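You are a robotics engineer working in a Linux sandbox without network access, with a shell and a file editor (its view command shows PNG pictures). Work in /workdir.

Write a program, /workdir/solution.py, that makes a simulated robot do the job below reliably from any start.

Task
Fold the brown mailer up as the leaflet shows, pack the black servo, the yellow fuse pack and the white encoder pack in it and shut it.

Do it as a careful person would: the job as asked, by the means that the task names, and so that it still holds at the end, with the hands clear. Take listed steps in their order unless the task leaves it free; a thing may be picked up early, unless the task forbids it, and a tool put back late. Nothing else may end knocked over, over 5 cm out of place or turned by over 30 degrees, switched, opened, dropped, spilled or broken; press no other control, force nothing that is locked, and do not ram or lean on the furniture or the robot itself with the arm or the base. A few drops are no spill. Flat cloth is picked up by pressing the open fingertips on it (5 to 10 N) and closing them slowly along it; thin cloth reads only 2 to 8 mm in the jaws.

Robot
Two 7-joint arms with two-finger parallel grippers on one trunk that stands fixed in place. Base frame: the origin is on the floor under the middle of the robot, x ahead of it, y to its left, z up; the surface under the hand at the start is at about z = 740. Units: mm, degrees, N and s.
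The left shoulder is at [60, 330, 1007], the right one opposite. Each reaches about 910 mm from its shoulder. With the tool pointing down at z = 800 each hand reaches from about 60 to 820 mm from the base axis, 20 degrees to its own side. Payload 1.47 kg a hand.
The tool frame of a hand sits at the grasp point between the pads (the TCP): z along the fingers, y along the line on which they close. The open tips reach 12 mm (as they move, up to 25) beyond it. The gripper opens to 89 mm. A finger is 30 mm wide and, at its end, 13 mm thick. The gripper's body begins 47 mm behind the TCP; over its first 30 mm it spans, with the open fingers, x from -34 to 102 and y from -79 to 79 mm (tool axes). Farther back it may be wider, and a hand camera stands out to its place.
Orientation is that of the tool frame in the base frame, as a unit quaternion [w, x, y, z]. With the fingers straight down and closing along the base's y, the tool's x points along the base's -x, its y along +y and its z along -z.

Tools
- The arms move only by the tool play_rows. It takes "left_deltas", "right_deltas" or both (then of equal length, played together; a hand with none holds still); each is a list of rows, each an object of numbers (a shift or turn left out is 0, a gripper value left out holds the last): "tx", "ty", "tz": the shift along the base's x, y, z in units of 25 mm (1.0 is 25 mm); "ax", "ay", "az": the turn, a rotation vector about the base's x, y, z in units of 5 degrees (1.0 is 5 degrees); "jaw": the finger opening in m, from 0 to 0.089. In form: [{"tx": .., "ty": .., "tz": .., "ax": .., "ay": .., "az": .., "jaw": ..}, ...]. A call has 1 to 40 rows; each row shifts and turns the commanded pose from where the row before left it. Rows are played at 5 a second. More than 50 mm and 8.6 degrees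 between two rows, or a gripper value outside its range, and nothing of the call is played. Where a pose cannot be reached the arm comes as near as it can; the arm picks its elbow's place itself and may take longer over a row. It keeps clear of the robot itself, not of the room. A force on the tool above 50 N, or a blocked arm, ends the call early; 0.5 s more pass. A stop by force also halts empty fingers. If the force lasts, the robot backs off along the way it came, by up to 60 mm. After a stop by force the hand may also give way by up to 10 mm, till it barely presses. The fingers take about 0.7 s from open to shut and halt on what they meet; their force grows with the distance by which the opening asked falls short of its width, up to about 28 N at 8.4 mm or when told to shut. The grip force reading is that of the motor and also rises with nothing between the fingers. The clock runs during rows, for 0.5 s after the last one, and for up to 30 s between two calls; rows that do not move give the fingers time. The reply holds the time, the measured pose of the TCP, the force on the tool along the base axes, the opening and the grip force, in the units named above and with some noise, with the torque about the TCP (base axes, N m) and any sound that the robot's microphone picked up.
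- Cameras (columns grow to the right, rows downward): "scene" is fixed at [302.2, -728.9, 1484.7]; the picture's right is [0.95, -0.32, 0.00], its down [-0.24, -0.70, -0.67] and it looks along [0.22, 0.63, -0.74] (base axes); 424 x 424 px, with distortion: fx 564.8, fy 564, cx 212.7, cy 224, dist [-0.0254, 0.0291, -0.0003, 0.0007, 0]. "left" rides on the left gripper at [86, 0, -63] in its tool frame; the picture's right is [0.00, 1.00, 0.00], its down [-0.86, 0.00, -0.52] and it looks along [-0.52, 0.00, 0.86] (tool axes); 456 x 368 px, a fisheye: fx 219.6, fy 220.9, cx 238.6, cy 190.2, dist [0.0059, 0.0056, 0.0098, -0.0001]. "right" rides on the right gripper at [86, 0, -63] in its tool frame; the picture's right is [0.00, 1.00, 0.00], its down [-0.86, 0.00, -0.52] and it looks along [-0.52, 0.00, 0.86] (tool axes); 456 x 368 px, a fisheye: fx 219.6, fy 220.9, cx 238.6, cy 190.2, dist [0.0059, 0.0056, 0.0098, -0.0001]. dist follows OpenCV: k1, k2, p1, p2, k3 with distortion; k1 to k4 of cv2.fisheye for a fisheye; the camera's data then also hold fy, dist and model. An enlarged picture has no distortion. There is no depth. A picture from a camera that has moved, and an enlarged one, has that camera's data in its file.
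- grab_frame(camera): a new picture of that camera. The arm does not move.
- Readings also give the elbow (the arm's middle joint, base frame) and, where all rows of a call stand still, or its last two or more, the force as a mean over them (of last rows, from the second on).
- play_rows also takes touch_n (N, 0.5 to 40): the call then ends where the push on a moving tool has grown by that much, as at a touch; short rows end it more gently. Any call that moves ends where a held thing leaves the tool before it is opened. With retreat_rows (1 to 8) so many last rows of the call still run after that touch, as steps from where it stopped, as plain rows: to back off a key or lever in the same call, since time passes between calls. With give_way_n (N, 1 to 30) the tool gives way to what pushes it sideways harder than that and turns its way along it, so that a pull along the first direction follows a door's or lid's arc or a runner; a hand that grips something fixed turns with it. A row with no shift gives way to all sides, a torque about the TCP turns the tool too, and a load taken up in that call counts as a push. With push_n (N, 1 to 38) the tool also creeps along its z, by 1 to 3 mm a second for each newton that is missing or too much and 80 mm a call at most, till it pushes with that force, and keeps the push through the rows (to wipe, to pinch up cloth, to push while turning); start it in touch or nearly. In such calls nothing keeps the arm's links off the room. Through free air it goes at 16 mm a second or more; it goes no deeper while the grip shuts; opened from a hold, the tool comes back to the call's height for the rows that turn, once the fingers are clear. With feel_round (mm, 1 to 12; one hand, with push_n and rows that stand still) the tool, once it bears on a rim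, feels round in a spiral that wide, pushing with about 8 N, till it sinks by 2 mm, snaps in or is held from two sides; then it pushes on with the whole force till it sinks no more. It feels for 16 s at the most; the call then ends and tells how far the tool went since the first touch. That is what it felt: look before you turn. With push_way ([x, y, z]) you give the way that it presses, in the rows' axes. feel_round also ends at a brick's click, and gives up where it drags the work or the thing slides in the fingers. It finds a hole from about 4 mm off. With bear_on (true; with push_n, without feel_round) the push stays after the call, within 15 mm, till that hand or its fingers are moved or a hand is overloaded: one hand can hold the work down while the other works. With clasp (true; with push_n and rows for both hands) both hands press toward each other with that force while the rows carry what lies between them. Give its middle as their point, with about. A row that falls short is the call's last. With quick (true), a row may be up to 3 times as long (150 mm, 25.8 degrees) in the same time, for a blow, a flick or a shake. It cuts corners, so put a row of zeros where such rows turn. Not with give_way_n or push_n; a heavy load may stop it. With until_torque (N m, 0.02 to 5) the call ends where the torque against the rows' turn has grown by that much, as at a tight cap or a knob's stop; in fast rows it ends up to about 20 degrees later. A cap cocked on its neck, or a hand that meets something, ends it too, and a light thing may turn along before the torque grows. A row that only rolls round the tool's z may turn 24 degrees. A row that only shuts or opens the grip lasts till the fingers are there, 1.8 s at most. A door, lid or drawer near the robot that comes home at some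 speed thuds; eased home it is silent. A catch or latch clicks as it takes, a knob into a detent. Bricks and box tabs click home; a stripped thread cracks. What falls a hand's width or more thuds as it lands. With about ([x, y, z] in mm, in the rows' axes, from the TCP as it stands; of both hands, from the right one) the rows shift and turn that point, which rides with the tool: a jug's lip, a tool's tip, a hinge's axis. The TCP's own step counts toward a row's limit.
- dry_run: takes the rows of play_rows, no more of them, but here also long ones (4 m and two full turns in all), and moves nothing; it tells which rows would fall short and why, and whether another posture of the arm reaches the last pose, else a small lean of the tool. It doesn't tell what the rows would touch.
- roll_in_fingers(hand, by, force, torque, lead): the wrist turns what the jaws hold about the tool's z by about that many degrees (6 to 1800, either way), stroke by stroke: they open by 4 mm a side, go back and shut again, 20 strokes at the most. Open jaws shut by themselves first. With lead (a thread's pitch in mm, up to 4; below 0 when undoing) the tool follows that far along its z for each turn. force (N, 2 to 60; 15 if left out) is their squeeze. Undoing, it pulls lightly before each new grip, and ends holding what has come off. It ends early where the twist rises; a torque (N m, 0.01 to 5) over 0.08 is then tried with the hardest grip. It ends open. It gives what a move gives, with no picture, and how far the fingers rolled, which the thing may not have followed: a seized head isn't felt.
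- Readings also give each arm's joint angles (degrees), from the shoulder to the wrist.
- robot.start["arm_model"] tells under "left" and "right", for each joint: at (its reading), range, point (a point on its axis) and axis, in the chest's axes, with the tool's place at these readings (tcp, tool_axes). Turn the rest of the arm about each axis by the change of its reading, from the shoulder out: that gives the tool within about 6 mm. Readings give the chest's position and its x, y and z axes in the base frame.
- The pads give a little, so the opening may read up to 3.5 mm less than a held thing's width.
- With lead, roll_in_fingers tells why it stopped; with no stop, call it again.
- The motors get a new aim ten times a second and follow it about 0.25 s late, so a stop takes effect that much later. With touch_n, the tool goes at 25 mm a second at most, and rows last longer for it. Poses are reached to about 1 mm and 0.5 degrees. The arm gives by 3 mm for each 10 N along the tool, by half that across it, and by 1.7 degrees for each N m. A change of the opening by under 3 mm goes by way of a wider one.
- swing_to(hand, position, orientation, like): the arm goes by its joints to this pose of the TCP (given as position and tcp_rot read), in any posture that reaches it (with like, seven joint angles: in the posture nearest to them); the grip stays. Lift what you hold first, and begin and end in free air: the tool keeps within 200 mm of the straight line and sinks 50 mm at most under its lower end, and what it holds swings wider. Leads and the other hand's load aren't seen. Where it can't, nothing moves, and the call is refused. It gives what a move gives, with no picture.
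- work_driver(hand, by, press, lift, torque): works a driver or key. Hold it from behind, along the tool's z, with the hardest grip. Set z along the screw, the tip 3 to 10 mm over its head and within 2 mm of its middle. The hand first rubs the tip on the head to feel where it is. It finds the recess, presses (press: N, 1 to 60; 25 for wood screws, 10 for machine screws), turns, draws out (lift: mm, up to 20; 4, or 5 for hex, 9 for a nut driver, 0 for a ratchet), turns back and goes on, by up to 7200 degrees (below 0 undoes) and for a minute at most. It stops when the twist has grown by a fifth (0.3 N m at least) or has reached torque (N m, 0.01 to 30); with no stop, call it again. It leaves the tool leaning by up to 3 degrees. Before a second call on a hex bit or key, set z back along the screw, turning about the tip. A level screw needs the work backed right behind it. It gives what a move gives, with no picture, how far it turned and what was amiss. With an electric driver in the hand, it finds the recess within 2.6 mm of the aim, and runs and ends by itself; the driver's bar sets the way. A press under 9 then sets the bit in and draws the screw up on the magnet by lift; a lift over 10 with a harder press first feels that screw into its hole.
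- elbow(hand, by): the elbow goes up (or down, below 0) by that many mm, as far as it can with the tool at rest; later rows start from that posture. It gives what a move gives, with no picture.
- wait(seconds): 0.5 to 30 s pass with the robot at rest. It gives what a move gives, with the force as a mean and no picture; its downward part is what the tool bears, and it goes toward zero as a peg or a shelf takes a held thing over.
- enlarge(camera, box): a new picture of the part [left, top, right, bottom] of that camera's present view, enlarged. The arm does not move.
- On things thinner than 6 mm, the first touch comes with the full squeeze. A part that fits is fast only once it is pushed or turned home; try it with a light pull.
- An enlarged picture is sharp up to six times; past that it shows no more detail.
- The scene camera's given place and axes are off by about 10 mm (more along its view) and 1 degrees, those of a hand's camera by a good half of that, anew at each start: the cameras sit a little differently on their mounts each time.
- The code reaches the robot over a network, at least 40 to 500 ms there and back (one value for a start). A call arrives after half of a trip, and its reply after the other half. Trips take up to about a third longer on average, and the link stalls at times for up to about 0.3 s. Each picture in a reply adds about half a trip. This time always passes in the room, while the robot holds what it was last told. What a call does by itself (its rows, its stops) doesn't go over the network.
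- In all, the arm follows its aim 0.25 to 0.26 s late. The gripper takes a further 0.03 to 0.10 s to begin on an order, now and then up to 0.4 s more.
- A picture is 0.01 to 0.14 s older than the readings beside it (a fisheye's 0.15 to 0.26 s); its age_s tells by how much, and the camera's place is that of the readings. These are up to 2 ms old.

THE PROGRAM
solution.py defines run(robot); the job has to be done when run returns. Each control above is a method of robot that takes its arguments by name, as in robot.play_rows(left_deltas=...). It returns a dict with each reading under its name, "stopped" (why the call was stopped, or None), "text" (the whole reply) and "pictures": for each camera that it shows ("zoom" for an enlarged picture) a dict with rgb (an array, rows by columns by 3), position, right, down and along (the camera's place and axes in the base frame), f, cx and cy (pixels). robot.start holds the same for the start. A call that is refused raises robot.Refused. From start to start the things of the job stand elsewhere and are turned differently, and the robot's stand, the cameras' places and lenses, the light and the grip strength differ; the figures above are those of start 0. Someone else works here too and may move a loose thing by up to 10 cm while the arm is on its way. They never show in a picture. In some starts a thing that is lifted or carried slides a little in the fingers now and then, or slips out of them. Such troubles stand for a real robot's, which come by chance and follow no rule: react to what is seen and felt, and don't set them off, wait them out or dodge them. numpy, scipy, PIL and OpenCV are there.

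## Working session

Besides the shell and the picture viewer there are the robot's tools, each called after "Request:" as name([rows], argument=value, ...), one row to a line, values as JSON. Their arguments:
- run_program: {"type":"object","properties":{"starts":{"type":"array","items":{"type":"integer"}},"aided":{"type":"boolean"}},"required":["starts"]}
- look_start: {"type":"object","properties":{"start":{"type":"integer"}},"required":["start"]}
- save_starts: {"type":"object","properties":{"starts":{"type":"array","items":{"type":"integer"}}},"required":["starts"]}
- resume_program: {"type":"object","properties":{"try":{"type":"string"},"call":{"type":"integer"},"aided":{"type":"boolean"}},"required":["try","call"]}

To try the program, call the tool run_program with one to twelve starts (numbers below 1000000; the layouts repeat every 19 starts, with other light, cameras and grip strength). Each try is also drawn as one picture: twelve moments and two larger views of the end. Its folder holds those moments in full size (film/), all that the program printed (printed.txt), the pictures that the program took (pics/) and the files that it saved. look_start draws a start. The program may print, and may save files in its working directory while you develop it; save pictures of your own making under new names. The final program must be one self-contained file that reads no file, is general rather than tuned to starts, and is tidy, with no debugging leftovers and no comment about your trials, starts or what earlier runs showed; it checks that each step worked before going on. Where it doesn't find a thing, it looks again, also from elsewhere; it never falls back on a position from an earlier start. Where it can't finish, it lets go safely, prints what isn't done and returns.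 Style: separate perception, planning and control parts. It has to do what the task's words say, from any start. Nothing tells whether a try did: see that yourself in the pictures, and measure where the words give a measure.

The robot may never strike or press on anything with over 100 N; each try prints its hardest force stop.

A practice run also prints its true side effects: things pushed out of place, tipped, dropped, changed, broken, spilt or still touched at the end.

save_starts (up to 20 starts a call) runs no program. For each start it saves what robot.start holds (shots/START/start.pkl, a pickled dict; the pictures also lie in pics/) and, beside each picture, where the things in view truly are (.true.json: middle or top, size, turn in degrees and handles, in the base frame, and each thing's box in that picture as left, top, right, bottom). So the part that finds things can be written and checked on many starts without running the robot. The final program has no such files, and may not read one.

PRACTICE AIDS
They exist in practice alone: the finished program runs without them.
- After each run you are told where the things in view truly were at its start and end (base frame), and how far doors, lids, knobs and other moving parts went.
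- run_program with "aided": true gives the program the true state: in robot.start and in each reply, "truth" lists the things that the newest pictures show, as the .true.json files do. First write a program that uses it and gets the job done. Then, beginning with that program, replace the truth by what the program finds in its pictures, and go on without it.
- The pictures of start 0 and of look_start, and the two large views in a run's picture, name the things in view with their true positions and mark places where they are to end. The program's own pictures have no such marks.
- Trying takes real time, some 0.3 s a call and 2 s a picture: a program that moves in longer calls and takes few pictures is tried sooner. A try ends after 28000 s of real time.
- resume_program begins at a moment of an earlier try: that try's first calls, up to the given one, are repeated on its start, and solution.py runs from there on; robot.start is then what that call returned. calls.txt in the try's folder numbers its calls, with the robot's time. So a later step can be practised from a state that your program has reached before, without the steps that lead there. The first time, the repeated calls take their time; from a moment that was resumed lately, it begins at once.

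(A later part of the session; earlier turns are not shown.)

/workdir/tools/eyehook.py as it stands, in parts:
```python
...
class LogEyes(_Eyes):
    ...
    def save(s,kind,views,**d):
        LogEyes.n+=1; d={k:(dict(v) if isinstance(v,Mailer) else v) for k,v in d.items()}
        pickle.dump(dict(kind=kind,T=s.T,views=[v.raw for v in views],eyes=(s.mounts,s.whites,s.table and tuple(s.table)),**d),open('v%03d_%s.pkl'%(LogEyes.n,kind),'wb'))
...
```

Request:
run_program(starts=[26,38,42,43,35,46], aided=true)

```text
start 26: the program ran to its end; ended at 1042 s after 520 calls; force stops 0; side effects: none; picture: runs/062_start26/film.png
truly, at the start (base frame, mm): brown mailer middle [554.0, -49.0, 741.0], turned -102.0 degrees; black servo middle [540.0, 223.0, 750.0], turned -98.0 degrees; brown mailer inside top [558.0, -50.0, 743.0], turned -102.0 degrees; yellow fuse pack middle [662.0, 222.0, 748.0], turned 168.0 degrees; white encoder pack middle [507.0, -340.0, 749.0], turned -96.0 degrees; brown mailer right back ear middle [616.0, -174.0, 741.0], turned to 0.0 degrees (shut 90.0, open 0.0); brown mailer right inner wall middle [515.0, -234.0, 741.0], turned to 0.0 degrees (shut 90.0, open 0.0); brown mailer right wall top middle [522.0, -201.0, 741.0], turned to 0.0 degrees (shut 90.0, open 0.0); brown mailer right lid wing middle [705.0, -183.0, 741.0], turned to 0.0 degrees (shut 90.0, open 0.0); brown mailer right outer wall middle [529.0, -166.0, 741.0], turned to -0.0 degrees (shut 90.0, open 0.0); brown mailer back wall middle [640.0, -67.0, 741.0], turned to -0.0 degrees (shut 90.0, open 0.0); brown mailer right front ear middle [447.0, -139.0, 741.0], turned to -0.0 degrees (shut 90.0, open 0.0); brown mailer lid middle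 [725.0, -85.0, 741.0], turned to -0.0 degrees (shut 90.0, open 0.0); brown mailer left front ear middle [492.0, 76.0, 741.0], turned to -0.0 degrees (shut 90.0, open 0.0); brown mailer left inner wall middle [593.0, 136.0, 741.0], turned to 0.0 degrees (shut 90.0, open 0.0); brown mailer left wall top middle [586.0, 103.0, 741.0], turned to 0.0 degrees (shut 90.0, open 0.0)
truly, at the end (base frame, mm): brown mailer middle [516.0, -41.0, 741.0], turned -86.0 degrees; black servo middle [529.0, -82.0, 753.0], turned -177.0 degrees; brown mailer inside top [520.0, -41.0, 743.0], turned -86.0 degrees; yellow fuse pack middle [546.0, -11.0, 751.0], turned 95.0 degrees; white encoder pack middle [495.0, -17.0, 752.0], turned 96.0 degrees; brown mailer tuck flap middle [524.0, -41.0, 927.0], turned to 44.8 degrees (shut 90.0, open 0.0); brown mailer right lid wing middle [542.0, -117.0, 853.0], turned to 88.9 degrees (shut 90.0, open 0.0); brown mailer left lid wing middle [532.0, 35.0, 853.0], turned to 94.9 degrees (shut 90.0, open 0.0); brown mailer lid middle [560.0, -39.0, 858.0], turned to 11.4 degrees (shut 90.0, open 0.0); brown mailer left wall top middle [511.0, 44.0, 805.0], turned to 84.0 degrees (shut 90.0, open 0.0); brown mailer right wall top middle [522.0, -127.0, 805.0], turned to 84.1 degrees (shut 90.0, open 0.0); brown mailer left outer wall middle [511.0, 47.0, 773.0], turned to 89.6 degrees (shut 90.0, open 0.0); brown mailer left inner wall middle [511.0, 40.0, 774.0], turned to 95.3 degrees (shut 90.0, open 0.0); brown mailer right outer wall middle [522.0, -130.0, 773.0], turned to 89.6 degrees (shut 90.0, open 0.0); brown mailer right inner wall middle [522.0, -123.0, 774.0], turned to 95.2 degrees (shut 90.0, open 0.0); brown mailer front wall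 middle [461.0, -45.0, 773.0], turned to 91.1 degrees (shut 90.0, open 0.0)
truly, parts that move: brown mailer right back ear turns from 90 (shut) to 0 (open) degrees: 0 at the start, 0 to 160.7 on the way, 89.4 at the end; brown mailer right inner wall turns from 90 (shut) to 0 (open) degrees: 0 at the start, -0.3 to 109.3 on the way, 95.2 at the end; brown mailer right wall top turns from 90 (shut) to 0 (open) degrees: 0 at the start, 0 to 98 on the way, 84.1 at the end; brown mailer right lid wing turns from 90 (shut) to 0 (open) degrees: 0 at the start, 0 to 160.4 on the way, 88.9 at the end; brown mailer right outer wall turns from 90 (shut) to 0 (open) degrees: -0 at the start, -0 to 90.4 on the way, 89.6 at the end; brown mailer back wall turns from 90 (shut) to 0 (open) degrees: -0 at the start, -0 to 91.2 on the way, 91.1 at the end; brown mailer right front ear turns from 90 (shut) to 0 (open) degrees: -0 at the start, -25.3 to 158 on the way, 89.5 at the end; brown mailer lid turns from 90 (shut) to 0 (open) degrees: -0 at the start, -7.8 to 95.2 on the way, 11.4 at the end
The trial failure of the lid
The attempt to shut the lid didn't take.
The attempt to shut the lid didn't take.
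The attempt to shut the lid didn't take.
The attempt to shut the lid didn't take.
Stopped: couldn't shut the lid. Not done: shut the lid

start 38: the program ran to its end; ended at 1164 s after 559 calls; force stops 0; side effects: none; picture: runs/062_start38/film.png
truly, at the start (base frame, mm): brown mailer middle [356.0, -134.0, 741.0], turned -90.0 degrees; black servo middle [473.0, 146.0, 750.0], turned -175.0 degrees; brown mailer inside top [360.0, -134.0, 743.0], turned -90.0 degrees; yellow fuse pack middle [428.0, 229.0, 748.0], turned -87.0 degrees; white encoder pack middle [274.0, -335.0, 749.0], turned 87.0 degrees; brown mailer left inner wall middle [354.0, 55.0, 741.0], turned to 0.0 degrees (shut 90.0, open 0.0); brown mailer left wall top middle [355.0, 21.0, 741.0], turned to 0.0 degrees (shut 90.0, open 0.0); brown mailer left back ear middle [442.0, -23.0, 741.0], turned to 0.0 degrees (shut 90.0, open 0.0); brown mailer left outer wall middle [355.0, -14.0, 741.0], turned to -0.0 degrees (shut 90.0, open 0.0); brown mailer left lid wing middle [530.0, -32.0, 741.0], turned to 0.0 degrees (shut 90.0, open 0.0); brown mailer left front ear middle [268.0, -24.0, 741.0], turned to -0.0 degrees (shut 90.0, open 0.0); brown mailer right outer wall middle [357.0, -254.0, 741.0], turned to -0.0 degrees (shut 90.0, open 0.0); brown mailer right wall top middle [357.0, -289.0, 741.0], turned to 0.0 degrees (shut 90.0, open 0.0); brown mailer right back ear middle [444.0, -243.0, 741.0], turned to 0.0 degrees (shut 90.0, open 0.0); brown mailer right inner wall middle [358.0, -323.0, 741.0], turned to 0.0 degrees (shut 90.0, open 0.0); brown mailer back wall middle [444.0, -133.0, 741.0], turned to -0.0 degrees (shut 90.0, open 0.0)
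truly, at the end (base frame, mm): brown mailer middle [443.0, -36.0, 741.0], turned -87.0 degrees; black servo middle [455.0, -78.0, 753.0], turned -176.0 degrees; brown mailer inside top [447.0, -36.0, 743.0], turned -87.0 degrees; yellow fuse pack middle [463.0, -5.0, 751.0], turned -90.0 degrees; white encoder pack middle [412.0, -11.0, 752.0], turned 94.0 degrees; brown mailer tuck flap middle [394.0, -38.0, 873.0], turned to 47.6 degrees (shut 90.0, open 0.0); brown mailer left lid wing middle [444.0, 40.0, 823.0], turned to 93.8 degrees (shut 90.0, open 0.0); brown mailer right lid wing middle [451.0, -112.0, 823.0], turned to 91.1 degrees (shut 90.0, open 0.0); brown mailer left wall top middle [438.0, 49.0, 805.0], turned to 82.2 degrees (shut 90.0, open 0.0); brown mailer right wall top middle [447.0, -121.0, 805.0], turned to 82.4 degrees (shut 90.0, open 0.0); brown mailer lid middle [463.0, -35.0, 840.0], turned to 54.0 degrees (shut 90.0, open 0.0); brown mailer left front ear middle [403.0, 47.0, 774.0], turned to 89.6 degrees (shut 90.0, open 0.0); brown mailer right front ear middle [412.0, -123.0, 774.0], turned to 89.5 degrees (shut 90.0, open 0.0); brown mailer left outer wall middle [438.0, 52.0, 773.0], turned to 89.6 degrees (shut 90.0, open 0.0); brown mailer left inner wall middle [439.0, 45.0, 774.0], turned to 97.1 degrees (shut 90.0, open 0.0); brown mailer right inner wall middle [447.0, -117.0, 774.0], turned to 96.9 degrees (shut 90.0, open 0.0)
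truly, parts that move: brown mailer left inner wall turns from 90 (shut) to 0 (open) degrees: 0 at the start, 0 to 109.4 on the way, 97.1 at the end; brown mailer left wall top turns from 90 (shut) to 0 (open) degrees: 0 at the start, -0.2 to 98.2 on the way, 82.2 at the end; brown mailer left back ear turns from 90 (shut) to 0 (open) degrees: 0 at the start, -1.4 to 165.7 on the way, 89.5 at the end; brown mailer left outer wall turns from 90 (shut) to 0 (open) degrees: -0 at the start, -0.1 to 90.5 on the way, 89.6 at the end; brown mailer left lid wing turns from 90 (shut) to 0 (open) degrees: 0 at the start, 0 to 165.4 on the way, 93.8 at the end; brown mailer left front ear turns from 90 (shut) to 0 (open) degrees: -0 at the start, -29.5 to 164.1 on the way, 89.6 at the end; brown mailer right outer wall turns from 90 (shut) to 0 (open) degrees: -0 at the start, -0 to 90.5 on the way, 89.6 at the end; brown mailer right wall top turns from 90 (shut) to 0 (open) degrees: 0 at the start, 0 to 98.9 on the way, 82.4 at the end
The trial failure of the lid
The attempt to shut the lid didn't take.
The attempt to shut the lid didn't take.
The attempt to shut the lid didn't take.
The attempt to shut the lid didn't take.
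Stopped: couldn't shut the lid. Not done: shut the lid

start 42: the program ran to its end; ended at 1095 s after 532 calls; force stops 0; side effects: none; picture: runs/062_start42/film.png
truly, at the start (base frame, mm): brown mailer middle [559.0, -42.0, 741.0], turned -124.0 degrees; black servo middle [548.0, 271.0, 750.0], turned 51.0 degrees; brown mailer inside top [562.0, -44.0, 743.0], turned -124.0 degrees; yellow fuse pack middle [459.0, 298.0, 748.0], turned 174.0 degrees; white encoder pack middle [555.0, -302.0, 749.0], turned 59.0 degrees; brown mailer right inner wall middle [453.0, -199.0, 741.0], turned to 0.0 degrees (shut 90.0, open 0.0); brown mailer right wall top middle [472.0, -170.0, 741.0], turned to 0.0 degrees (shut 90.0, open 0.0); brown mailer right outer wall middle [491.0, -142.0, 741.0], turned to -0.0 degrees (shut 90.0, open 0.0); brown mailer right front ear middle [425.0, -85.0, 741.0], turned to -0.0 degrees (shut 90.0, open 0.0); brown mailer right back ear middle [569.0, -182.0, 741.0], turned to 0.0 degrees (shut 90.0, open 0.0); brown mailer front wall middle [486.0, 7.0, 741.0], turned to 0.0 degrees (shut 90.0, open 0.0); brown mailer left front ear middle [548.0, 97.0, 741.0], turned to -0.0 degrees (shut 90.0, open 0.0); brown mailer back wall middle [632.0, -91.0, 741.0], turned to -0.0 degrees (shut 90.0, open 0.0); brown mailer right lid wing middle [647.0, -223.0, 741.0], turned to 0.0 degrees (shut 90.0, open 0.0); brown mailer left wall top middle [645.0, 86.0, 741.0], turned to 0.0 degrees (shut 90.0, open 0.0); brown mailer left outer wall middle [626.0, 57.0, 741.0], turned to -0.0 degrees (shut 90.0, open 0.0)
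truly, at the end (base frame, mm): brown mailer middle [441.0, -34.0, 741.0], turned -87.0 degrees; black servo middle [461.0, -74.0, 753.0], turned -3.0 degrees; brown mailer inside top [445.0, -34.0, 743.0], turned -87.0 degrees; yellow fuse pack middle [469.0, -4.0, 751.0], turned 93.0 degrees; white encoder pack middle [421.0, -10.0, 752.0], turned 93.0 degrees; brown mailer tuck flap middle [388.0, -37.0, 873.0], turned to 44.5 degrees (shut 90.0, open 0.0); brown mailer left lid wing middle [438.0, 42.0, 822.0], turned to 92.5 degrees (shut 90.0, open 0.0); brown mailer right lid wing middle [447.0, -110.0, 822.0], turned to 91.5 degrees (shut 90.0, open 0.0); brown mailer left wall top middle [436.0, 51.0, 805.0], turned to 84.7 degrees (shut 90.0, open 0.0); brown mailer right wall top middle [445.0, -119.0, 805.0], turned to 84.6 degrees (shut 90.0, open 0.0); brown mailer lid middle [458.0, -33.0, 840.0], turned to 52.2 degrees (shut 90.0, open 0.0); brown mailer left outer wall middle [436.0, 54.0, 773.0], turned to 89.6 degrees (shut 90.0, open 0.0); brown mailer left inner wall middle [436.0, 47.0, 774.0], turned to 94.7 degrees (shut 90.0, open 0.0); brown mailer right outer wall middle [445.0, -122.0, 773.0], turned to 89.6 degrees (shut 90.0, open 0.0); brown mailer right inner wall middle [445.0, -115.0, 774.0], turned to 94.7 degrees (shut 90.0, open 0.0); brown mailer front wall middle [384.0, -37.0, 773.0], turned to 89.1 degrees (shut 90.0, open 0.0)
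truly, parts that move: brown mailer right inner wall turns from 90 (shut) to 0 (open) degrees: 0 at the start, -0.1 to 109.6 on the way, 94.7 at the end; brown mailer right wall top turns from 90 (shut) to 0 (open) degrees: 0 at the start, 0 to 97.8 on the way, 84.6 at the end; brown mailer right outer wall turns from 90 (shut) to 0 (open) degrees: -0 at the start, -0 to 90.5 on the way, 89.6 at the end; brown mailer right front ear turns from 90 (shut) to 0 (open) degrees: -0 at the start, -23.5 to 162 on the way, 89.5 at the end; brown mailer right back ear turns from 90 (shut) to 0 (open) degrees: 0 at the start, -1.2 to 161.3 on the way, 89.4 at the end; brown mailer front wall turns from 90 (shut) to 0 (open) degrees: 0 at the start, 0 to 144.9 on the way, 89.1 at the end; brown mailer left front ear turns from 90 (shut) to 0 (open) degrees: -0 at the start, -23.5 to 167.5 on the way, 89.6 at the end; brown mailer back wall turns from 90 (shut) to 0 (open) degrees: -0 at the start, -0 to 91.2 on the way, 87.6 at the end
The trial failure of the lid
The attempt to shut the lid didn't take.
The attempt to shut the lid didn't take.
The attempt to shut the lid didn't take.
The attempt to shut the lid didn't take.
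Stopped: couldn't shut the lid. Not done: shut the lid

start 43: the program ran to its end; ended at 1143 s after 545 calls; force stops 0; side effects: none; picture: runs/062_start43/film.png
truly, at the start (base frame, mm): brown mailer middle [486.0, -107.0, 741.0], turned -77.0 degrees; black servo middle [406.0, 130.0, 750.0], turned -164.0 degrees; brown mailer inside top [490.0, -106.0, 743.0], turned -77.0 degrees; yellow fuse pack middle [581.0, 128.0, 748.0], turned 176.0 degrees; white encoder pack middle [612.0, -467.0, 749.0], turned 2.0 degrees; brown mailer left inner wall middle [444.0, 78.0, 741.0], turned to 0.0 degrees (shut 90.0, open 0.0); brown mailer right front ear middle [425.0, -233.0, 741.0], turned to -0.0 degrees (shut 90.0, open 0.0); brown mailer left wall top middle [452.0, 45.0, 741.0], turned to 0.0 degrees (shut 90.0, open 0.0); brown mailer left outer wall middle [460.0, 11.0, 741.0], turned to -0.0 degrees (shut 90.0, open 0.0); brown mailer front wall middle [400.0, -126.0, 741.0], turned to 0.0 degrees (shut 90.0, open 0.0); brown mailer right outer wall middle [512.0, -224.0, 741.0], turned to -0.0 degrees (shut 90.0, open 0.0); brown mailer right wall top middle [520.0, -258.0, 741.0], turned to 0.0 degrees (shut 90.0, open 0.0); brown mailer left back ear middle [546.0, 20.0, 741.0], turned to 0.0 degrees (shut 90.0, open 0.0); brown mailer right inner wall middle [527.0, -291.0, 741.0], turned to 0.0 degrees (shut 90.0, open 0.0); brown mailer left front ear middle [377.0, -18.0, 741.0], turned to -0.0 degrees (shut 90.0, open 0.0); brown mailer right back ear middle [595.0, -195.0, 741.0], turned to 0.0 degrees (shut 90.0, open 0.0)
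truly, at the end (base frame, mm): brown mailer middle [424.0, -160.0, 741.0], turned -1.0 degrees; yellow fuse pack middle [384.0, -144.0, 751.0], turned -177.0 degrees; white encoder pack middle [378.0, -192.0, 752.0], turned 179.0 degrees; brown mailer left wall top middle [339.0, -159.0, 805.0], turned to 82.6 degrees (shut 90.0, open 0.0); brown mailer left lid wing middle [348.0, -163.0, 797.0], turned to 92.9 degrees (shut 90.0, open 0.0); brown mailer left front ear middle [339.0, -194.0, 774.0], turned to 89.8 degrees (shut 90.0, open 0.0); brown mailer left outer wall middle [336.0, -159.0, 773.0], turned to 89.6 degrees (shut 90.0, open 0.0); brown mailer left inner wall middle [343.0, -159.0, 774.0], turned to 96.7 degrees (shut 90.0, open 0.0); brown mailer tuck flap middle [424.0, -213.0, 806.0], turned to 98.4 degrees (shut 90.0, open 0.0); brown mailer lid middle [424.0, -157.0, 819.0], turned to 73.2 degrees (shut 90.0, open 0.0); brown mailer front wall middle [423.0, -219.0, 772.0], turned to 83.7 degrees (shut 90.0, open 0.0); brown mailer right wall top middle [509.0, -160.0, 805.0], turned to 86.3 degrees (shut 90.0, open 0.0); brown mailer back wall middle [425.0, -104.0, 773.0], turned to 91.2 degrees (shut 90.0, open 0.0); brown mailer right lid wing middle [501.0, -165.0, 797.0], turned to 90.9 degrees (shut 90.0, open 0.0); brown mailer right front ear middle [509.0, -195.0, 774.0], turned to 89.6 degrees (shut 90.0, open 0.0); brown mailer right outer wall middle [513.0, -161.0, 773.0], turned to 89.6 degrees (shut 90.0, open 0.0)
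truly, parts that move: brown mailer left inner wall turns from 90 (shut) to 0 (open) degrees: 0 at the start, -0.4 to 109.5 on the way, 96.7 at the end; brown mailer right front ear turns from 90 (shut) to 0 (open) degrees: -0 at the start, -27.5 to 163.9 on the way, 89.6 at the end; brown mailer left wall top turns from 90 (shut) to 0 (open) degrees: 0 at the start, -0.3 to 97.7 on the way, 82.6 at the end; brown mailer left outer wall turns from 90 (shut) to 0 (open) degrees: -0 at the start, -0.1 to 90.5 on the way, 89.6 at the end; brown mailer front wall turns from 90 (shut) to 0 (open) degrees: 0 at the start, 0 to 146.3 on the way, 83.7 at the end; brown mailer right outer wall turns from 90 (shut) to 0 (open) degrees: -0 at the start, -0 to 90.5 on the way, 89.6 at the end; brown mailer right wall top turns from 90 (shut) to 0 (open) degrees: 0 at the start, 0 to 98.2 on the way, 86.3 at the end; brown mailer left back ear turns from 90 (shut) to 0 (open) degrees: 0 at the start, -1.2 to 167.3 on the way, 89.5 at the end
The trial failure of the lid
The attempt to shut the lid didn't take.
The attempt to shut the lid didn't take.
Setback while trying to shut the lid: the mailer isn't to be made out
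The attempt to shut the lid didn't take.
The left hand isn't clear: the left hand fell short
Stopped: couldn't shut the lid. Not done: shut the lid

start 35: the program ran to its end; ended at 1210 s after 561 calls; force stops 0; side effects: none; picture: runs/062_start35/film.png
truly, at the start (base frame, mm): brown mailer middle [470.0, -2.0, 741.0], turned -73.0 degrees; black servo middle [423.0, 255.0, 750.0], turned -151.0 degrees; brown mailer inside top [474.0, -1.0, 743.0], turned -73.0 degrees; yellow fuse pack middle [505.0, 242.0, 748.0], turned 174.0 degrees; white encoder pack middle [513.0, -372.0, 749.0], turned 179.0 degrees; brown mailer right inner wall middle [527.0, -182.0, 741.0], turned to 0.0 degrees (shut 90.0, open 0.0); brown mailer right wall top middle [516.0, -150.0, 741.0], turned to 0.0 degrees (shut 90.0, open 0.0); brown mailer right outer wall middle [506.0, -116.0, 741.0], turned to -0.0 degrees (shut 90.0, open 0.0); brown mailer left wall top middle [424.0, 146.0, 741.0], turned to 0.0 degrees (shut 90.0, open 0.0); brown mailer left inner wall middle [413.0, 179.0, 741.0], turned to 0.0 degrees (shut 90.0, open 0.0); brown mailer right front ear middle [420.0, -133.0, 741.0], turned to -0.0 degrees (shut 90.0, open 0.0); brown mailer left outer wall middle [434.0, 113.0, 741.0], turned to -0.0 degrees (shut 90.0, open 0.0); brown mailer right back ear middle [586.0, -81.0, 741.0], turned to 0.0 degrees (shut 90.0, open 0.0); brown mailer left back ear middle [520.0, 129.0, 741.0], turned to 0.0 degrees (shut 90.0, open 0.0); brown mailer left front ear middle [354.0, 77.0, 741.0], turned to -0.0 degrees (shut 90.0, open 0.0); brown mailer left lid wing middle [607.0, 146.0, 741.0], turned to 0.0 degrees (shut 90.0, open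 0.0)
truly, at the end (base frame, mm): brown mailer middle [501.0, -33.0, 741.0], turned -84.0 degrees; black servo middle [513.0, -73.0, 753.0], turned -177.0 degrees; brown mailer inside top [505.0, -33.0, 743.0], turned -84.0 degrees; yellow fuse pack middle [523.0, -3.0, 751.0], turned 98.0 degrees; white encoder pack middle [478.0, -9.0, 752.0], turned -83.0 degrees; brown mailer tuck flap middle [450.0, -39.0, 870.0], turned to 42.6 degrees (shut 90.0, open 0.0); brown mailer left lid wing middle [498.0, 42.0, 820.0], turned to 95.1 degrees (shut 90.0, open 0.0); brown mailer right lid wing middle [514.0, -109.0, 820.0], turned to 90.2 degrees (shut 90.0, open 0.0); brown mailer left wall top middle [492.0, 51.0, 805.0], turned to 84.9 degrees (shut 90.0, open 0.0); brown mailer right wall top middle [510.0, -118.0, 805.0], turned to 86.9 degrees (shut 90.0, open 0.0); brown mailer lid middle [520.0, -31.0, 838.0], turned to 57.3 degrees (shut 90.0, open 0.0); brown mailer left front ear middle [457.0, 48.0, 774.0], turned to 89.4 degrees (shut 90.0, open 0.0); brown mailer right front ear middle [475.0, -122.0, 774.0], turned to 89.4 degrees (shut 90.0, open 0.0); brown mailer left outer wall middle [492.0, 55.0, 773.0], turned to 89.5 degrees (shut 90.0, open 0.0); brown mailer left inner wall middle [492.0, 48.0, 774.0], turned to 94.4 degrees (shut 90.0, open 0.0); brown mailer right outer wall middle [510.0, -121.0, 773.0], turned to 89.5 degrees (shut 90.0, open 0.0)
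truly, parts that move: brown mailer right inner wall turns from 90 (shut) to 0 (open) degrees: 0 at the start, -0.4 to 108.7 on the way, 92.4 at the end; brown mailer right wall top turns from 90 (shut) to 0 (open) degrees: 0 at the start, 0 to 98.7 on the way, 86.9 at the end; brown mailer right outer wall turns from 90 (shut) to 0 (open) degrees: -0 at the start, -0 to 90.5 on the way, 89.5 at the end; brown mailer left wall top turns from 90 (shut) to 0 (open) degrees: 0 at the start, -0.3 to 98.6 on the way, 84.9 at the end; brown mailer left inner wall turns from 90 (shut) to 0 (open) degrees: 0 at the start, -0.4 to 108.5 on the way, 94.4 at the end; brown mailer right front ear turns from 90 (shut) to 0 (open) degrees: -0 at the start, -29.7 to 164.2 on the way, 89.4 at the end; brown mailer left outer wall turns from 90 (shut) to 0 (open) degrees: -0 at the start, -0.1 to 90.6 on the way, 89.5 at the end; brown mailer right back ear turns from 90 (shut) to 0 (open) degrees: 0 at the start, 0 to 160.7 on the way, 89.5 at the end
The trial failure of the lid
The attempt to shut the lid didn't take.
The attempt to shut the lid didn't take.
The attempt to shut the lid didn't take.
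The attempt to shut the lid didn't take.
Stopped: couldn't shut the lid. Not done: shut the lid

start 46: the program ran to its end; ended at 969 s after 511 calls; force stops 0; side effects: none; picture: runs/062_start46/film.png
truly, at the start (base frame, mm): brown mailer middle [518.0, -137.0, 741.0], turned -65.0 degrees; black servo middle [680.0, 66.0, 751.0], turned 44.0 degrees; brown mailer inside top [522.0, -135.0, 743.0], turned -65.0 degrees; yellow fuse pack middle [745.0, 184.0, 748.0], turned 179.0 degrees; white encoder pack middle [541.0, -477.0, 749.0], turned 97.0 degrees; brown mailer right front ear middle [486.0, -273.0, 741.0], turned to -0.0 degrees (shut 90.0, open 0.0); brown mailer right outer wall middle [569.0, -245.0, 741.0], turned to -0.0 degrees (shut 90.0, open 0.0); brown mailer right wall top middle [584.0, -277.0, 741.0], turned to 0.0 degrees (shut 90.0, open 0.0); brown mailer right inner wall middle [598.0, -308.0, 741.0], turned to 0.0 degrees (shut 90.0, open 0.0); brown mailer front wall middle [439.0, -174.0, 741.0], turned to -0.0 degrees (shut 90.0, open 0.0); brown mailer right back ear middle [643.0, -200.0, 741.0], turned to 0.0 degrees (shut 90.0, open 0.0); brown mailer back wall middle [598.0, -99.0, 741.0], turned to -0.0 degrees (shut 90.0, open 0.0); brown mailer left inner wall middle [438.0, 35.0, 741.0], turned to 0.0 degrees (shut 90.0, open 0.0); brown mailer left front ear middle [393.0, -74.0, 741.0], turned to -0.0 degrees (shut 90.0, open 0.0); brown mailer left wall top middle [453.0, 4.0, 741.0], turned to 0.0 degrees (shut 90.0, open 0.0); brown mailer left outer wall middle [468.0, -28.0, 741.0], turned to -0.0 degrees (shut 90.0, open 0.0)
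truly, at the end (base frame, mm): brown mailer middle [506.0, -40.0, 741.0], turned -88.0 degrees; black servo middle [508.0, -79.0, 753.0], turned 0.0 degrees; brown mailer inside top [510.0, -40.0, 743.0], turned -88.0 degrees; yellow fuse pack middle [534.0, -9.0, 751.0], turned -89.0 degrees; white encoder pack middle [478.0, -10.0, 752.0], turned -88.0 degrees; brown mailer tuck flap middle [513.0, -40.0, 926.0], turned to 45.6 degrees (shut 90.0, open 0.0); brown mailer right lid wing middle [529.0, -116.0, 853.0], turned to 91.0 degrees (shut 90.0, open 0.0); brown mailer left lid wing middle [524.0, 36.0, 853.0], turned to 94.7 degrees (shut 90.0, open 0.0); brown mailer lid middle [549.0, -39.0, 858.0], turned to 11.6 degrees (shut 90.0, open 0.0); brown mailer right wall top middle [509.0, -125.0, 805.0], turned to 86.7 degrees (shut 90.0, open 0.0); brown mailer left wall top middle [503.0, 45.0, 805.0], turned to 83.5 degrees (shut 90.0, open 0.0); brown mailer right outer wall middle [509.0, -129.0, 773.0], turned to 89.6 degrees (shut 90.0, open 0.0); brown mailer right front ear middle [477.0, -126.0, 772.0], turned to 89.5 degrees (shut 90.0, open 0.0); brown mailer right inner wall middle [509.0, -121.0, 774.0], turned to 92.6 degrees (shut 90.0, open 0.0); brown mailer left outer wall middle [503.0, 48.0, 773.0], turned to 89.6 degrees (shut 90.0, open 0.0); brown mailer left inner wall middle [503.0, 41.0, 774.0], turned to 95.8 degrees (shut 90.0, open 0.0)
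truly, parts that move: brown mailer right front ear turns from 90 (shut) to 0 (open) degrees: -0 at the start, -24.6 to 163.1 on the way, 89.5 at the end; brown mailer right outer wall turns from 90 (shut) to 0 (open) degrees: -0 at the start, -0 to 90.4 on the way, 89.6 at the end; brown mailer right wall top turns from 90 (shut) to 0 (open) degrees: 0 at the start, 0 to 98.6 on the way, 86.7 at the end; brown mailer right inner wall turns from 90 (shut) to 0 (open) degrees: 0 at the start, -0.1 to 108.9 on the way, 92.6 at the end; brown mailer front wall turns from 90 (shut) to 0 (open) degrees: -0 at the start, -0 to 145.3 on the way, 88.3 at the end; brown mailer right back ear turns from 90 (shut) to 0 (open) degrees: 0 at the start, 0 to 161.1 on the way, 89.4 at the end; brown mailer back wall turns from 90 (shut) to 0 (open) degrees: -0 at the start, -0 to 91.2 on the way, 91.1 at the end; brown mailer left inner wall turns from 90 (shut) to 0 (open) degrees: 0 at the start, 0 to 109 on the way, 95.8 at the end
The trial failure of the lid
The attempt to shut the lid didn't take.
The attempt to shut the lid didn't take.
The attempt to shut the lid didn't take.
The attempt to shut the lid didn't take.
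Stopped: couldn't shut the lid. Not done: shut the lid
```

```bash
cd /workdir; for s in 26 38 43 35; do echo "=== $s"; sed -n "/## shut/,\$p" runs/062_start$s/log.txt | grep -v swing | sed 's/Lfe=.*Riw=96//' | cut -c1-150 | head -22; done
```

```text
=== 26
## shut the lid t741
The trial failure of the lid 82
  v51 t759 ag0.95 (533.5,-25.5,1.4)  tuck=47 | err [ 1.  -0.   0.1] 
   S l1   d(-0.9 0.0 -0.2) bw84 lid2 tuck47 wg 95 91 tip-fw(94,152) [[0, 0, 0], [0, 0, -1]]
   S r1   d(-0.8 -0.1 -0.3) bw84 lid2 tuck47 wg 95 88 tip-fw(94,152) [[0, 0, 14], [0, 0, 0]]
   S r15  d(-0.8 -0.3 -0.4) bw88 lid27 tuck88 wg 95 91 tip-fw(17,79) [[0, 0, 14], [0, 0, 2]]
   S r8   d(-0.5 -0.3 -0.1) bw90 lid65 tuck91 wg 95 91 tip-fw(-10,-5) [[1, 0, 13], [-2, -1, 3]]
   S r4   d(-0.5 -0.4 -0.1) bw90 lid66 tuck76 wg 95 91 tip-fw(-23,2) [[0, 0, 14], [0, 0, 1]]
   S r3   d(-0.5 -0.3 -0.1) bw91 lid84 tuck49 wg 95 91 tip-fw(-39,-29) [[0, 0, 13], [0, -1, 5]]
  v52 t812 ag0.96 (532.5,-27.2,1.6)  tuck=88 lid=54 | err [-0.6 -1.2  0.2] tuck+39
The attempt to shut the lid didn't take.
  v53 t815 ag0.97 (533.0,-27.4,1.6)  tuck=45 lid=51 | err [-0.1 -1.5  0.3] 
  v54 t831 ag0.96 (532.8,-26.4,1.1)  tuck=49 lid=52 | err [-0.2 -0.5 -0.2] 
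   S l1   d(0.2 0.6 0.2) bw91 lid51 tuck48 wg 95 91 tip-fw(-30,60) [[0, 0, 0], [1, 0, 0]]
   S r1   d(0.6 0.5 -0.1) bw91 lid51 tuck48 wg 95 91 tip-fw(-29,60) [[0, 1, 13], [1, 0, 0]]
   ! t849 ['stopped in row 14 (right hand): the held thing left the tool; the commanded pose is now the measured one'] 
   S r3   d(3.1 -0.6 1.0) bw84 lid55 tuck83 wg 95 91 tip-fw(-5,36) [[-2, 3, 13], [-2, -1, 2]]
   S r8   d(8.4 -1.6 2.0) bw84 lid81 tuck77 wg 95 91 tip-fw(-18,-20) [[-2, 2, 13], [-5, -2, 5]]
   S r4   d(8.7 -1.7 2.2) bw84 lid78 tuck55 wg 95 91 tip-fw(-35,1) [[-2, 2, 14], [0, 0, 1]]
   S r3   d(8.6 -1.7 2.1) bw85 lid91 tuck38 wg 95 91 tip-fw(-43,-22) [[-2, 1, 13], [1, -2, 6]]
  v55 t883 ag0.94 (541.7,-29.7,3.4)  tuck=88 lid=54 | err [ 0.1 -1.6  0.3] fw-5 tuck+45
The attempt to shut the lid didn't take.
=== 38
## shut the lid t852
The trial failure of the lid 76
  v57 t870 ag0.98 (465.1,-22.7,1.0)  tuck=49 | err [1.5 0.8 0. ] 
   S l1   d(-1.4 -0.8 -0.1) bw83 lid1 tuck48 wg 94 91 tip-fw(94,152) [[0, -1, 0], [0, 1, 1]]
   S r1   d(-1.7 -1.2 -0.1) bw83 lid1 tuck48 wg 94 91 tip-fw(94,152) [[0, 1, 12], [0, 0, 0]]
   S r15  d(-1.4 -1.1 -0.1) bw91 lid23 tuck87 wg 94 91 tip-fw(14,82) [[0, 1, 12], [0, 0, 2]]
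   S r8   d(-2.2 -1.3 -0.0) bw84 lid64 tuck90 wg 94 91 tip-fw(-5,11) [[-1, 1, 13], [-1, 0, 2]]
   S r4   d(-2.2 -1.3 -0.0) bw84 lid68 tuck70 wg 94 91 tip-fw(-20,15) [[-1, 1, 13], [-1, 0, 2]]
   S r3   d(-1.7 -1.3 0.1) bw84 lid84 tuck49 wg 94 91 tip-fw(-33,-11) [[-1, 1, 13], [0, -1, 4]]
  v58 t924 ag0.96 (464.5,-24.0,1.6)  tuck=88 lid=54 | err [0.6 0.2 0.5] tuck+39
The attempt to shut the lid didn't take.
  v59 t927 ag0.98 (463.9,-24.0,1.3)  tuck=45 lid=51 | err [-0.6  0.2  0.1] 
  v60 t944 ag0.95 (465.1,-23.0,1.0)  tuck=49 lid=51 | err [ 0.8  1.2 -0.2] 
   S l1   d(-0.8 -1.2 0.2) bw91 lid51 tuck48 wg 94 91 tip-fw(-30,59) [[-1, 1, 0], [1, 0, 0]]
   S r1   d(-0.7 -1.1 0.1) bw91 lid51 tuck48 wg 94 91 tip-fw(-30,59) [[0, 0, 12], [0, 0, 0]]
   S r3   d(0.3 -3.1 -0.7) bw84 lid32 tuck92 wg 94 91 tip-fw(20,71) [[-6, 6, 10], [4, -3, 6]]
   S r8   d(0.7 -3.0 -0.9) bw86 lid62 tuck94 wg 94 91 tip-fw(-2,9) [[-6, 6, 14], [1, -3, 8]]
   S r4   d(1.2 -3.1 -0.9) bw84 lid64 tuck66 wg 94 91 tip-fw(-22,26) [[-2, 5, 13], [-2, -5, 12]]
   S r3   d(34.2 -7.8 -0.9) bw83 lid95 tuck-4 wg 94 91 tip-fw(-45,10) [[0, 2, 0], [-1, -1, 2]]
   ! t982 ['stopped in row 3 (right hand): the held thing left the tool; the commanded pose is now the measured one'] 
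  v61 t999 ag0.90 (500.3,-31.1,0.4)  tuck=88 lid=52 | err [0.6 0.7 0.1] tuck+72 lid-7
The attempt to shut the lid didn't take.
=== 43
## shut the lid t837
The trial failure of the lid 76
  v55 t856 ag0.98 (466.3,-7.2,-0.3)  tuck=50 | err [ 0.9  0.8 -0.4] 
   S l1   d(-0.9 -0.8 0.4) bw84 lid2 tuck47 wg 93 92 tip-fw(94,152) [[-1, 0, 0], [0, 1, 0]]
   S r1   d(-0.8 -0.7 0.2) bw84 lid2 tuck47 wg 93 92 tip-fw(94,152) [[0, -1, 13], [0, 0, 0]]
   S r15  d(-0.5 -0.8 0.2) bw91 lid26 tuck83 wg 93 92 tip-fw(9,79) [[0, 1, 12], [0, -1, 3]]
   S r8   d(-1.8 -1.0 0.1) bw84 lid66 tuck89 wg 93 92 tip-fw(-4,8) [[0, 2, 12], [-1, 1, 3]]
   S r4   d(-1.7 -1.0 -0.1) bw84 lid66 tuck74 wg 93 92 tip-fw(-16,16) [[0, 1, 13], [-1, -1, 1]]
   S r3   d(-1.4 -1.5 -0.0) bw84 lid84 tuck47 wg 93 92 tip-fw(-34,-9) [[-1, 3, 13], [1, -1, 5]]
  v56 t910 ag0.96 (465.7,-8.8,-0.3)  tuck=88 lid=55 | err [ 0.4  0.2 -0.1] tuck+41 lid+4
The attempt to shut the lid didn't take.
  v57 t913 ag0.98 (465.3,-9.3,-0.4)  tuck=45 lid=51 | err [-0.4 -0.3 -0. ] 
  v58 t930 ag0.95 (466.5,-8.2,-0.5)  tuck=48 lid=50 | err [ 0.7  0.7 -0.3] 
   S l1   d(-0.7 -0.7 0.3) bw91 lid51 tuck46 wg 93 92 tip-fw(-30,61) [[0, 0, -1], [1, 0, -1]]
   S r1   d(-0.7 -0.7 0.2) bw91 lid51 tuck46 wg 93 92 tip-fw(-30,61) [[0, 0, 13], [1, 0, 0]]
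   S r3   d(0.9 -3.1 -0.6) bw84 lid34 tuck87 wg 93 92 tip-fw(18,75) [[-5, 6, 7], [3, -3, 6]]
   S r8   d(1.0 -3.1 -1.1) bw84 lid63 tuck90 wg 93 92 tip-fw(-4,12) [[-6, 6, 14], [1, -3, 8]]
   S r4   d(1.7 -3.3 -0.9) bw84 lid66 tuck59 wg 93 92 tip-fw(-24,28) [[-2, 6, 13], [-3, -7, 12]]
   S r3   d(35.2 -7.3 -0.3) bw83 lid95 tuck-7 wg 93 92 tip-fw(-44,13) [[1, 3, 2], [-2, -2, 1]]
   ! t967 ['stopped in row 3 (right hand): the held thing left the tool; the commanded pose is now the measured one'] 
  v59 t985 ag0.93 (501.8,-20.6,-0.9)  tuck=88 lid=51 | err [ 0.1  0.4 -0.1] tuck+75 lid-8
The attempt to shut the lid didn't take.
=== 35
## shut the lid t883
The trial failure of the lid 82
  v57 t903 ag0.89 (467.3,-22.4,-0.8)  tuck=51 | err [ 0.3 -0.1 -0.4] tuck+6
   S l1   d(-0.2 0.1 0.3) bw86 lid1 tuck45 wg 95 90 tip-fw(87,153) [[0, 0, 0], [0, 0, 0]]
   S r1   d(-0.1 0.4 0.1) bw86 lid1 tuck45 wg 95 90 tip-fw(87,153) [[-1, 0, 13], [0, 0, 0]]
   S r15  d(-0.0 0.4 0.2) bw91 lid27 tuck87 wg 95 90 tip-fw(8,74) [[-1, 0, 12], [0, 0, 2]]
   ! t927 ['stopped in row 19 (right hand): the held thing left the tool; the commanded pose is now the measured one'] 
   S r8   d(-0.2 0.3 0.3) bw86 lid66 tuck88 wg 95 90 tip-fw(-8,4) [[-1, 0, 12], [-2, -2, 2]]
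   S r4   d(-0.2 0.3 0.3) bw86 lid66 tuck74 wg 95 90 tip-fw(-19,12) [[-1, 0, 12], [0, -2, 2]]
   S r3   d(-0.2 0.2 0.4) bw86 lid84 tuck49 wg 95 90 tip-fw(-35,-15) [[0, 0, 13], [0, -1, 4]]
  v58 t958 ag0.95 (467.2,-23.3,-0.6)  tuck=88 lid=54 | err [-0.8 -1.1  0. ] tuck+40
The attempt to shut the lid didn't take.
  v59 t962 ag0.96 (467.2,-23.8,-0.4)  tuck=46 lid=52 | err [-0.9 -1.6  0.2] 
  v60 t980 ag0.94 (468.2,-22.8,-0.7)  tuck=49 lid=51 | err [ 0.1 -0.7 -0.1] 
   S l1   d(-0.1 0.7 0.1) bw91 lid51 tuck48 wg 95 93 tip-fw(-31,59) [[0, 0, 0], [0, -1, -1]]
   S r1   d(-0.0 0.9 -0.1) bw91 lid52 tuck48 wg 95 93 tip-fw(-31,57) [[-1, 1, 12], [1, 0, 0]]
   ! t1000 ['stopped in row 14 (right hand): the held thing left the tool; the commanded pose is now the measured one'] 
   S r3   d(1.9 -0.6 0.3) bw84 lid59 tuck80 wg 95 93 tip-fw(-9,29) [[-2, 3, 13], [-2, 1, 1]]
   S r8   d(11.4 -2.6 1.9) bw84 lid79 tuck74 wg 95 93 tip-fw(-17,-14) [[-1, 2, 13], [-5, -2, 5]]
   S r4   d(11.5 -2.7 1.9) bw84 lid79 tuck54 wg 95 93 tip-fw(-31,-1) [[-1, 2, 13], [1, 0, 1]]
   S r3   d(11.4 -2.8 1.6) bw84 lid91 tuck32 wg 95 93 tip-fw(-41,-16) [[0, 1, 13], [0, -1, 6]]
  v61 t1039 ag0.92 (478.7,-27.1,1.2)  tuck=88 lid=53 | err [-0.9 -1.3  0.2] tuck+45 lid-4
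```

```bash
cd /workdir; ls runs/062_start38/pics | grep png | tail -52 | head -30 | tr '\n' ' '; grep -c . runs/062_start38/calls.txt; awk '$0 ~ /grab_frame/' runs/062_start38/calls.txt | tail -52 | head -30 | cut -c1-80
```

```text
435_left.png 436_right.png 441_left.png 442_right.png 453_left.png 454_right.png 461_left.png 462_right.png 464_scene.png 471_scene.png 473_scene.png 475_scene.png 477_scene.png 479_scene.png 488_left.png 489_right.png 491_left.png 492_right.png 498_left.png 499_right.png 501_scene.png 509_scene.png 511_scene.png 513_scene.png 515_scene.png 517_scene.png 527_left.png 528_right.png 530_left.png 531_right.png 559
389 819.5 s grab_frame
390 819.9 s grab_frame
394 825.2 s grab_frame
395 825.6 s grab_frame
406 852.1 s grab_frame
407 852.5 s grab_frame
413 870.2 s grab_frame
414 870.6 s grab_frame
416 873.0 s grab_frame
423 884.4 s grab_frame
425 890.4 s grab_frame
427 895.4 s grab_frame
429 898.3 s grab_frame
431 901.4 s grab_frame
440 924.2 s grab_frame
441 924.6 s grab_frame
443 927.2 s grab_frame
444 927.6 s grab_frame
450 943.8 s grab_frame
451 944.2 s grab_frame
453 946.8 s grab_frame
461 960.3 s grab_frame
463 964.4 s grab_frame
465 969.1 s grab_frame
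467 971.5 s grab_frame
469 974.5 s grab_frame
479 999.7 s grab_frame
480 1000.1 s grab_frame
482 1002.8 s grab_frame
483 1003.2 s grab_frame
```

```bash
cd /workdir; python3 - <<'E'
from PIL import Image
import glob
d='runs/062_start38/pics/'
ims=[Image.open(d+n+'_scene.png') for n in('509','511','513','515')]
W=Image.new('RGB',(1400,1400))
for i,im in enumerate(ims): W.paste(im.crop((90,110,290,310)).resize((700,700),Image.LANCZOS),(i%2*700,i//2*700))
W.resize((1100,1100)).save('tmp/a.png')
E
```

```text
(no output)
```

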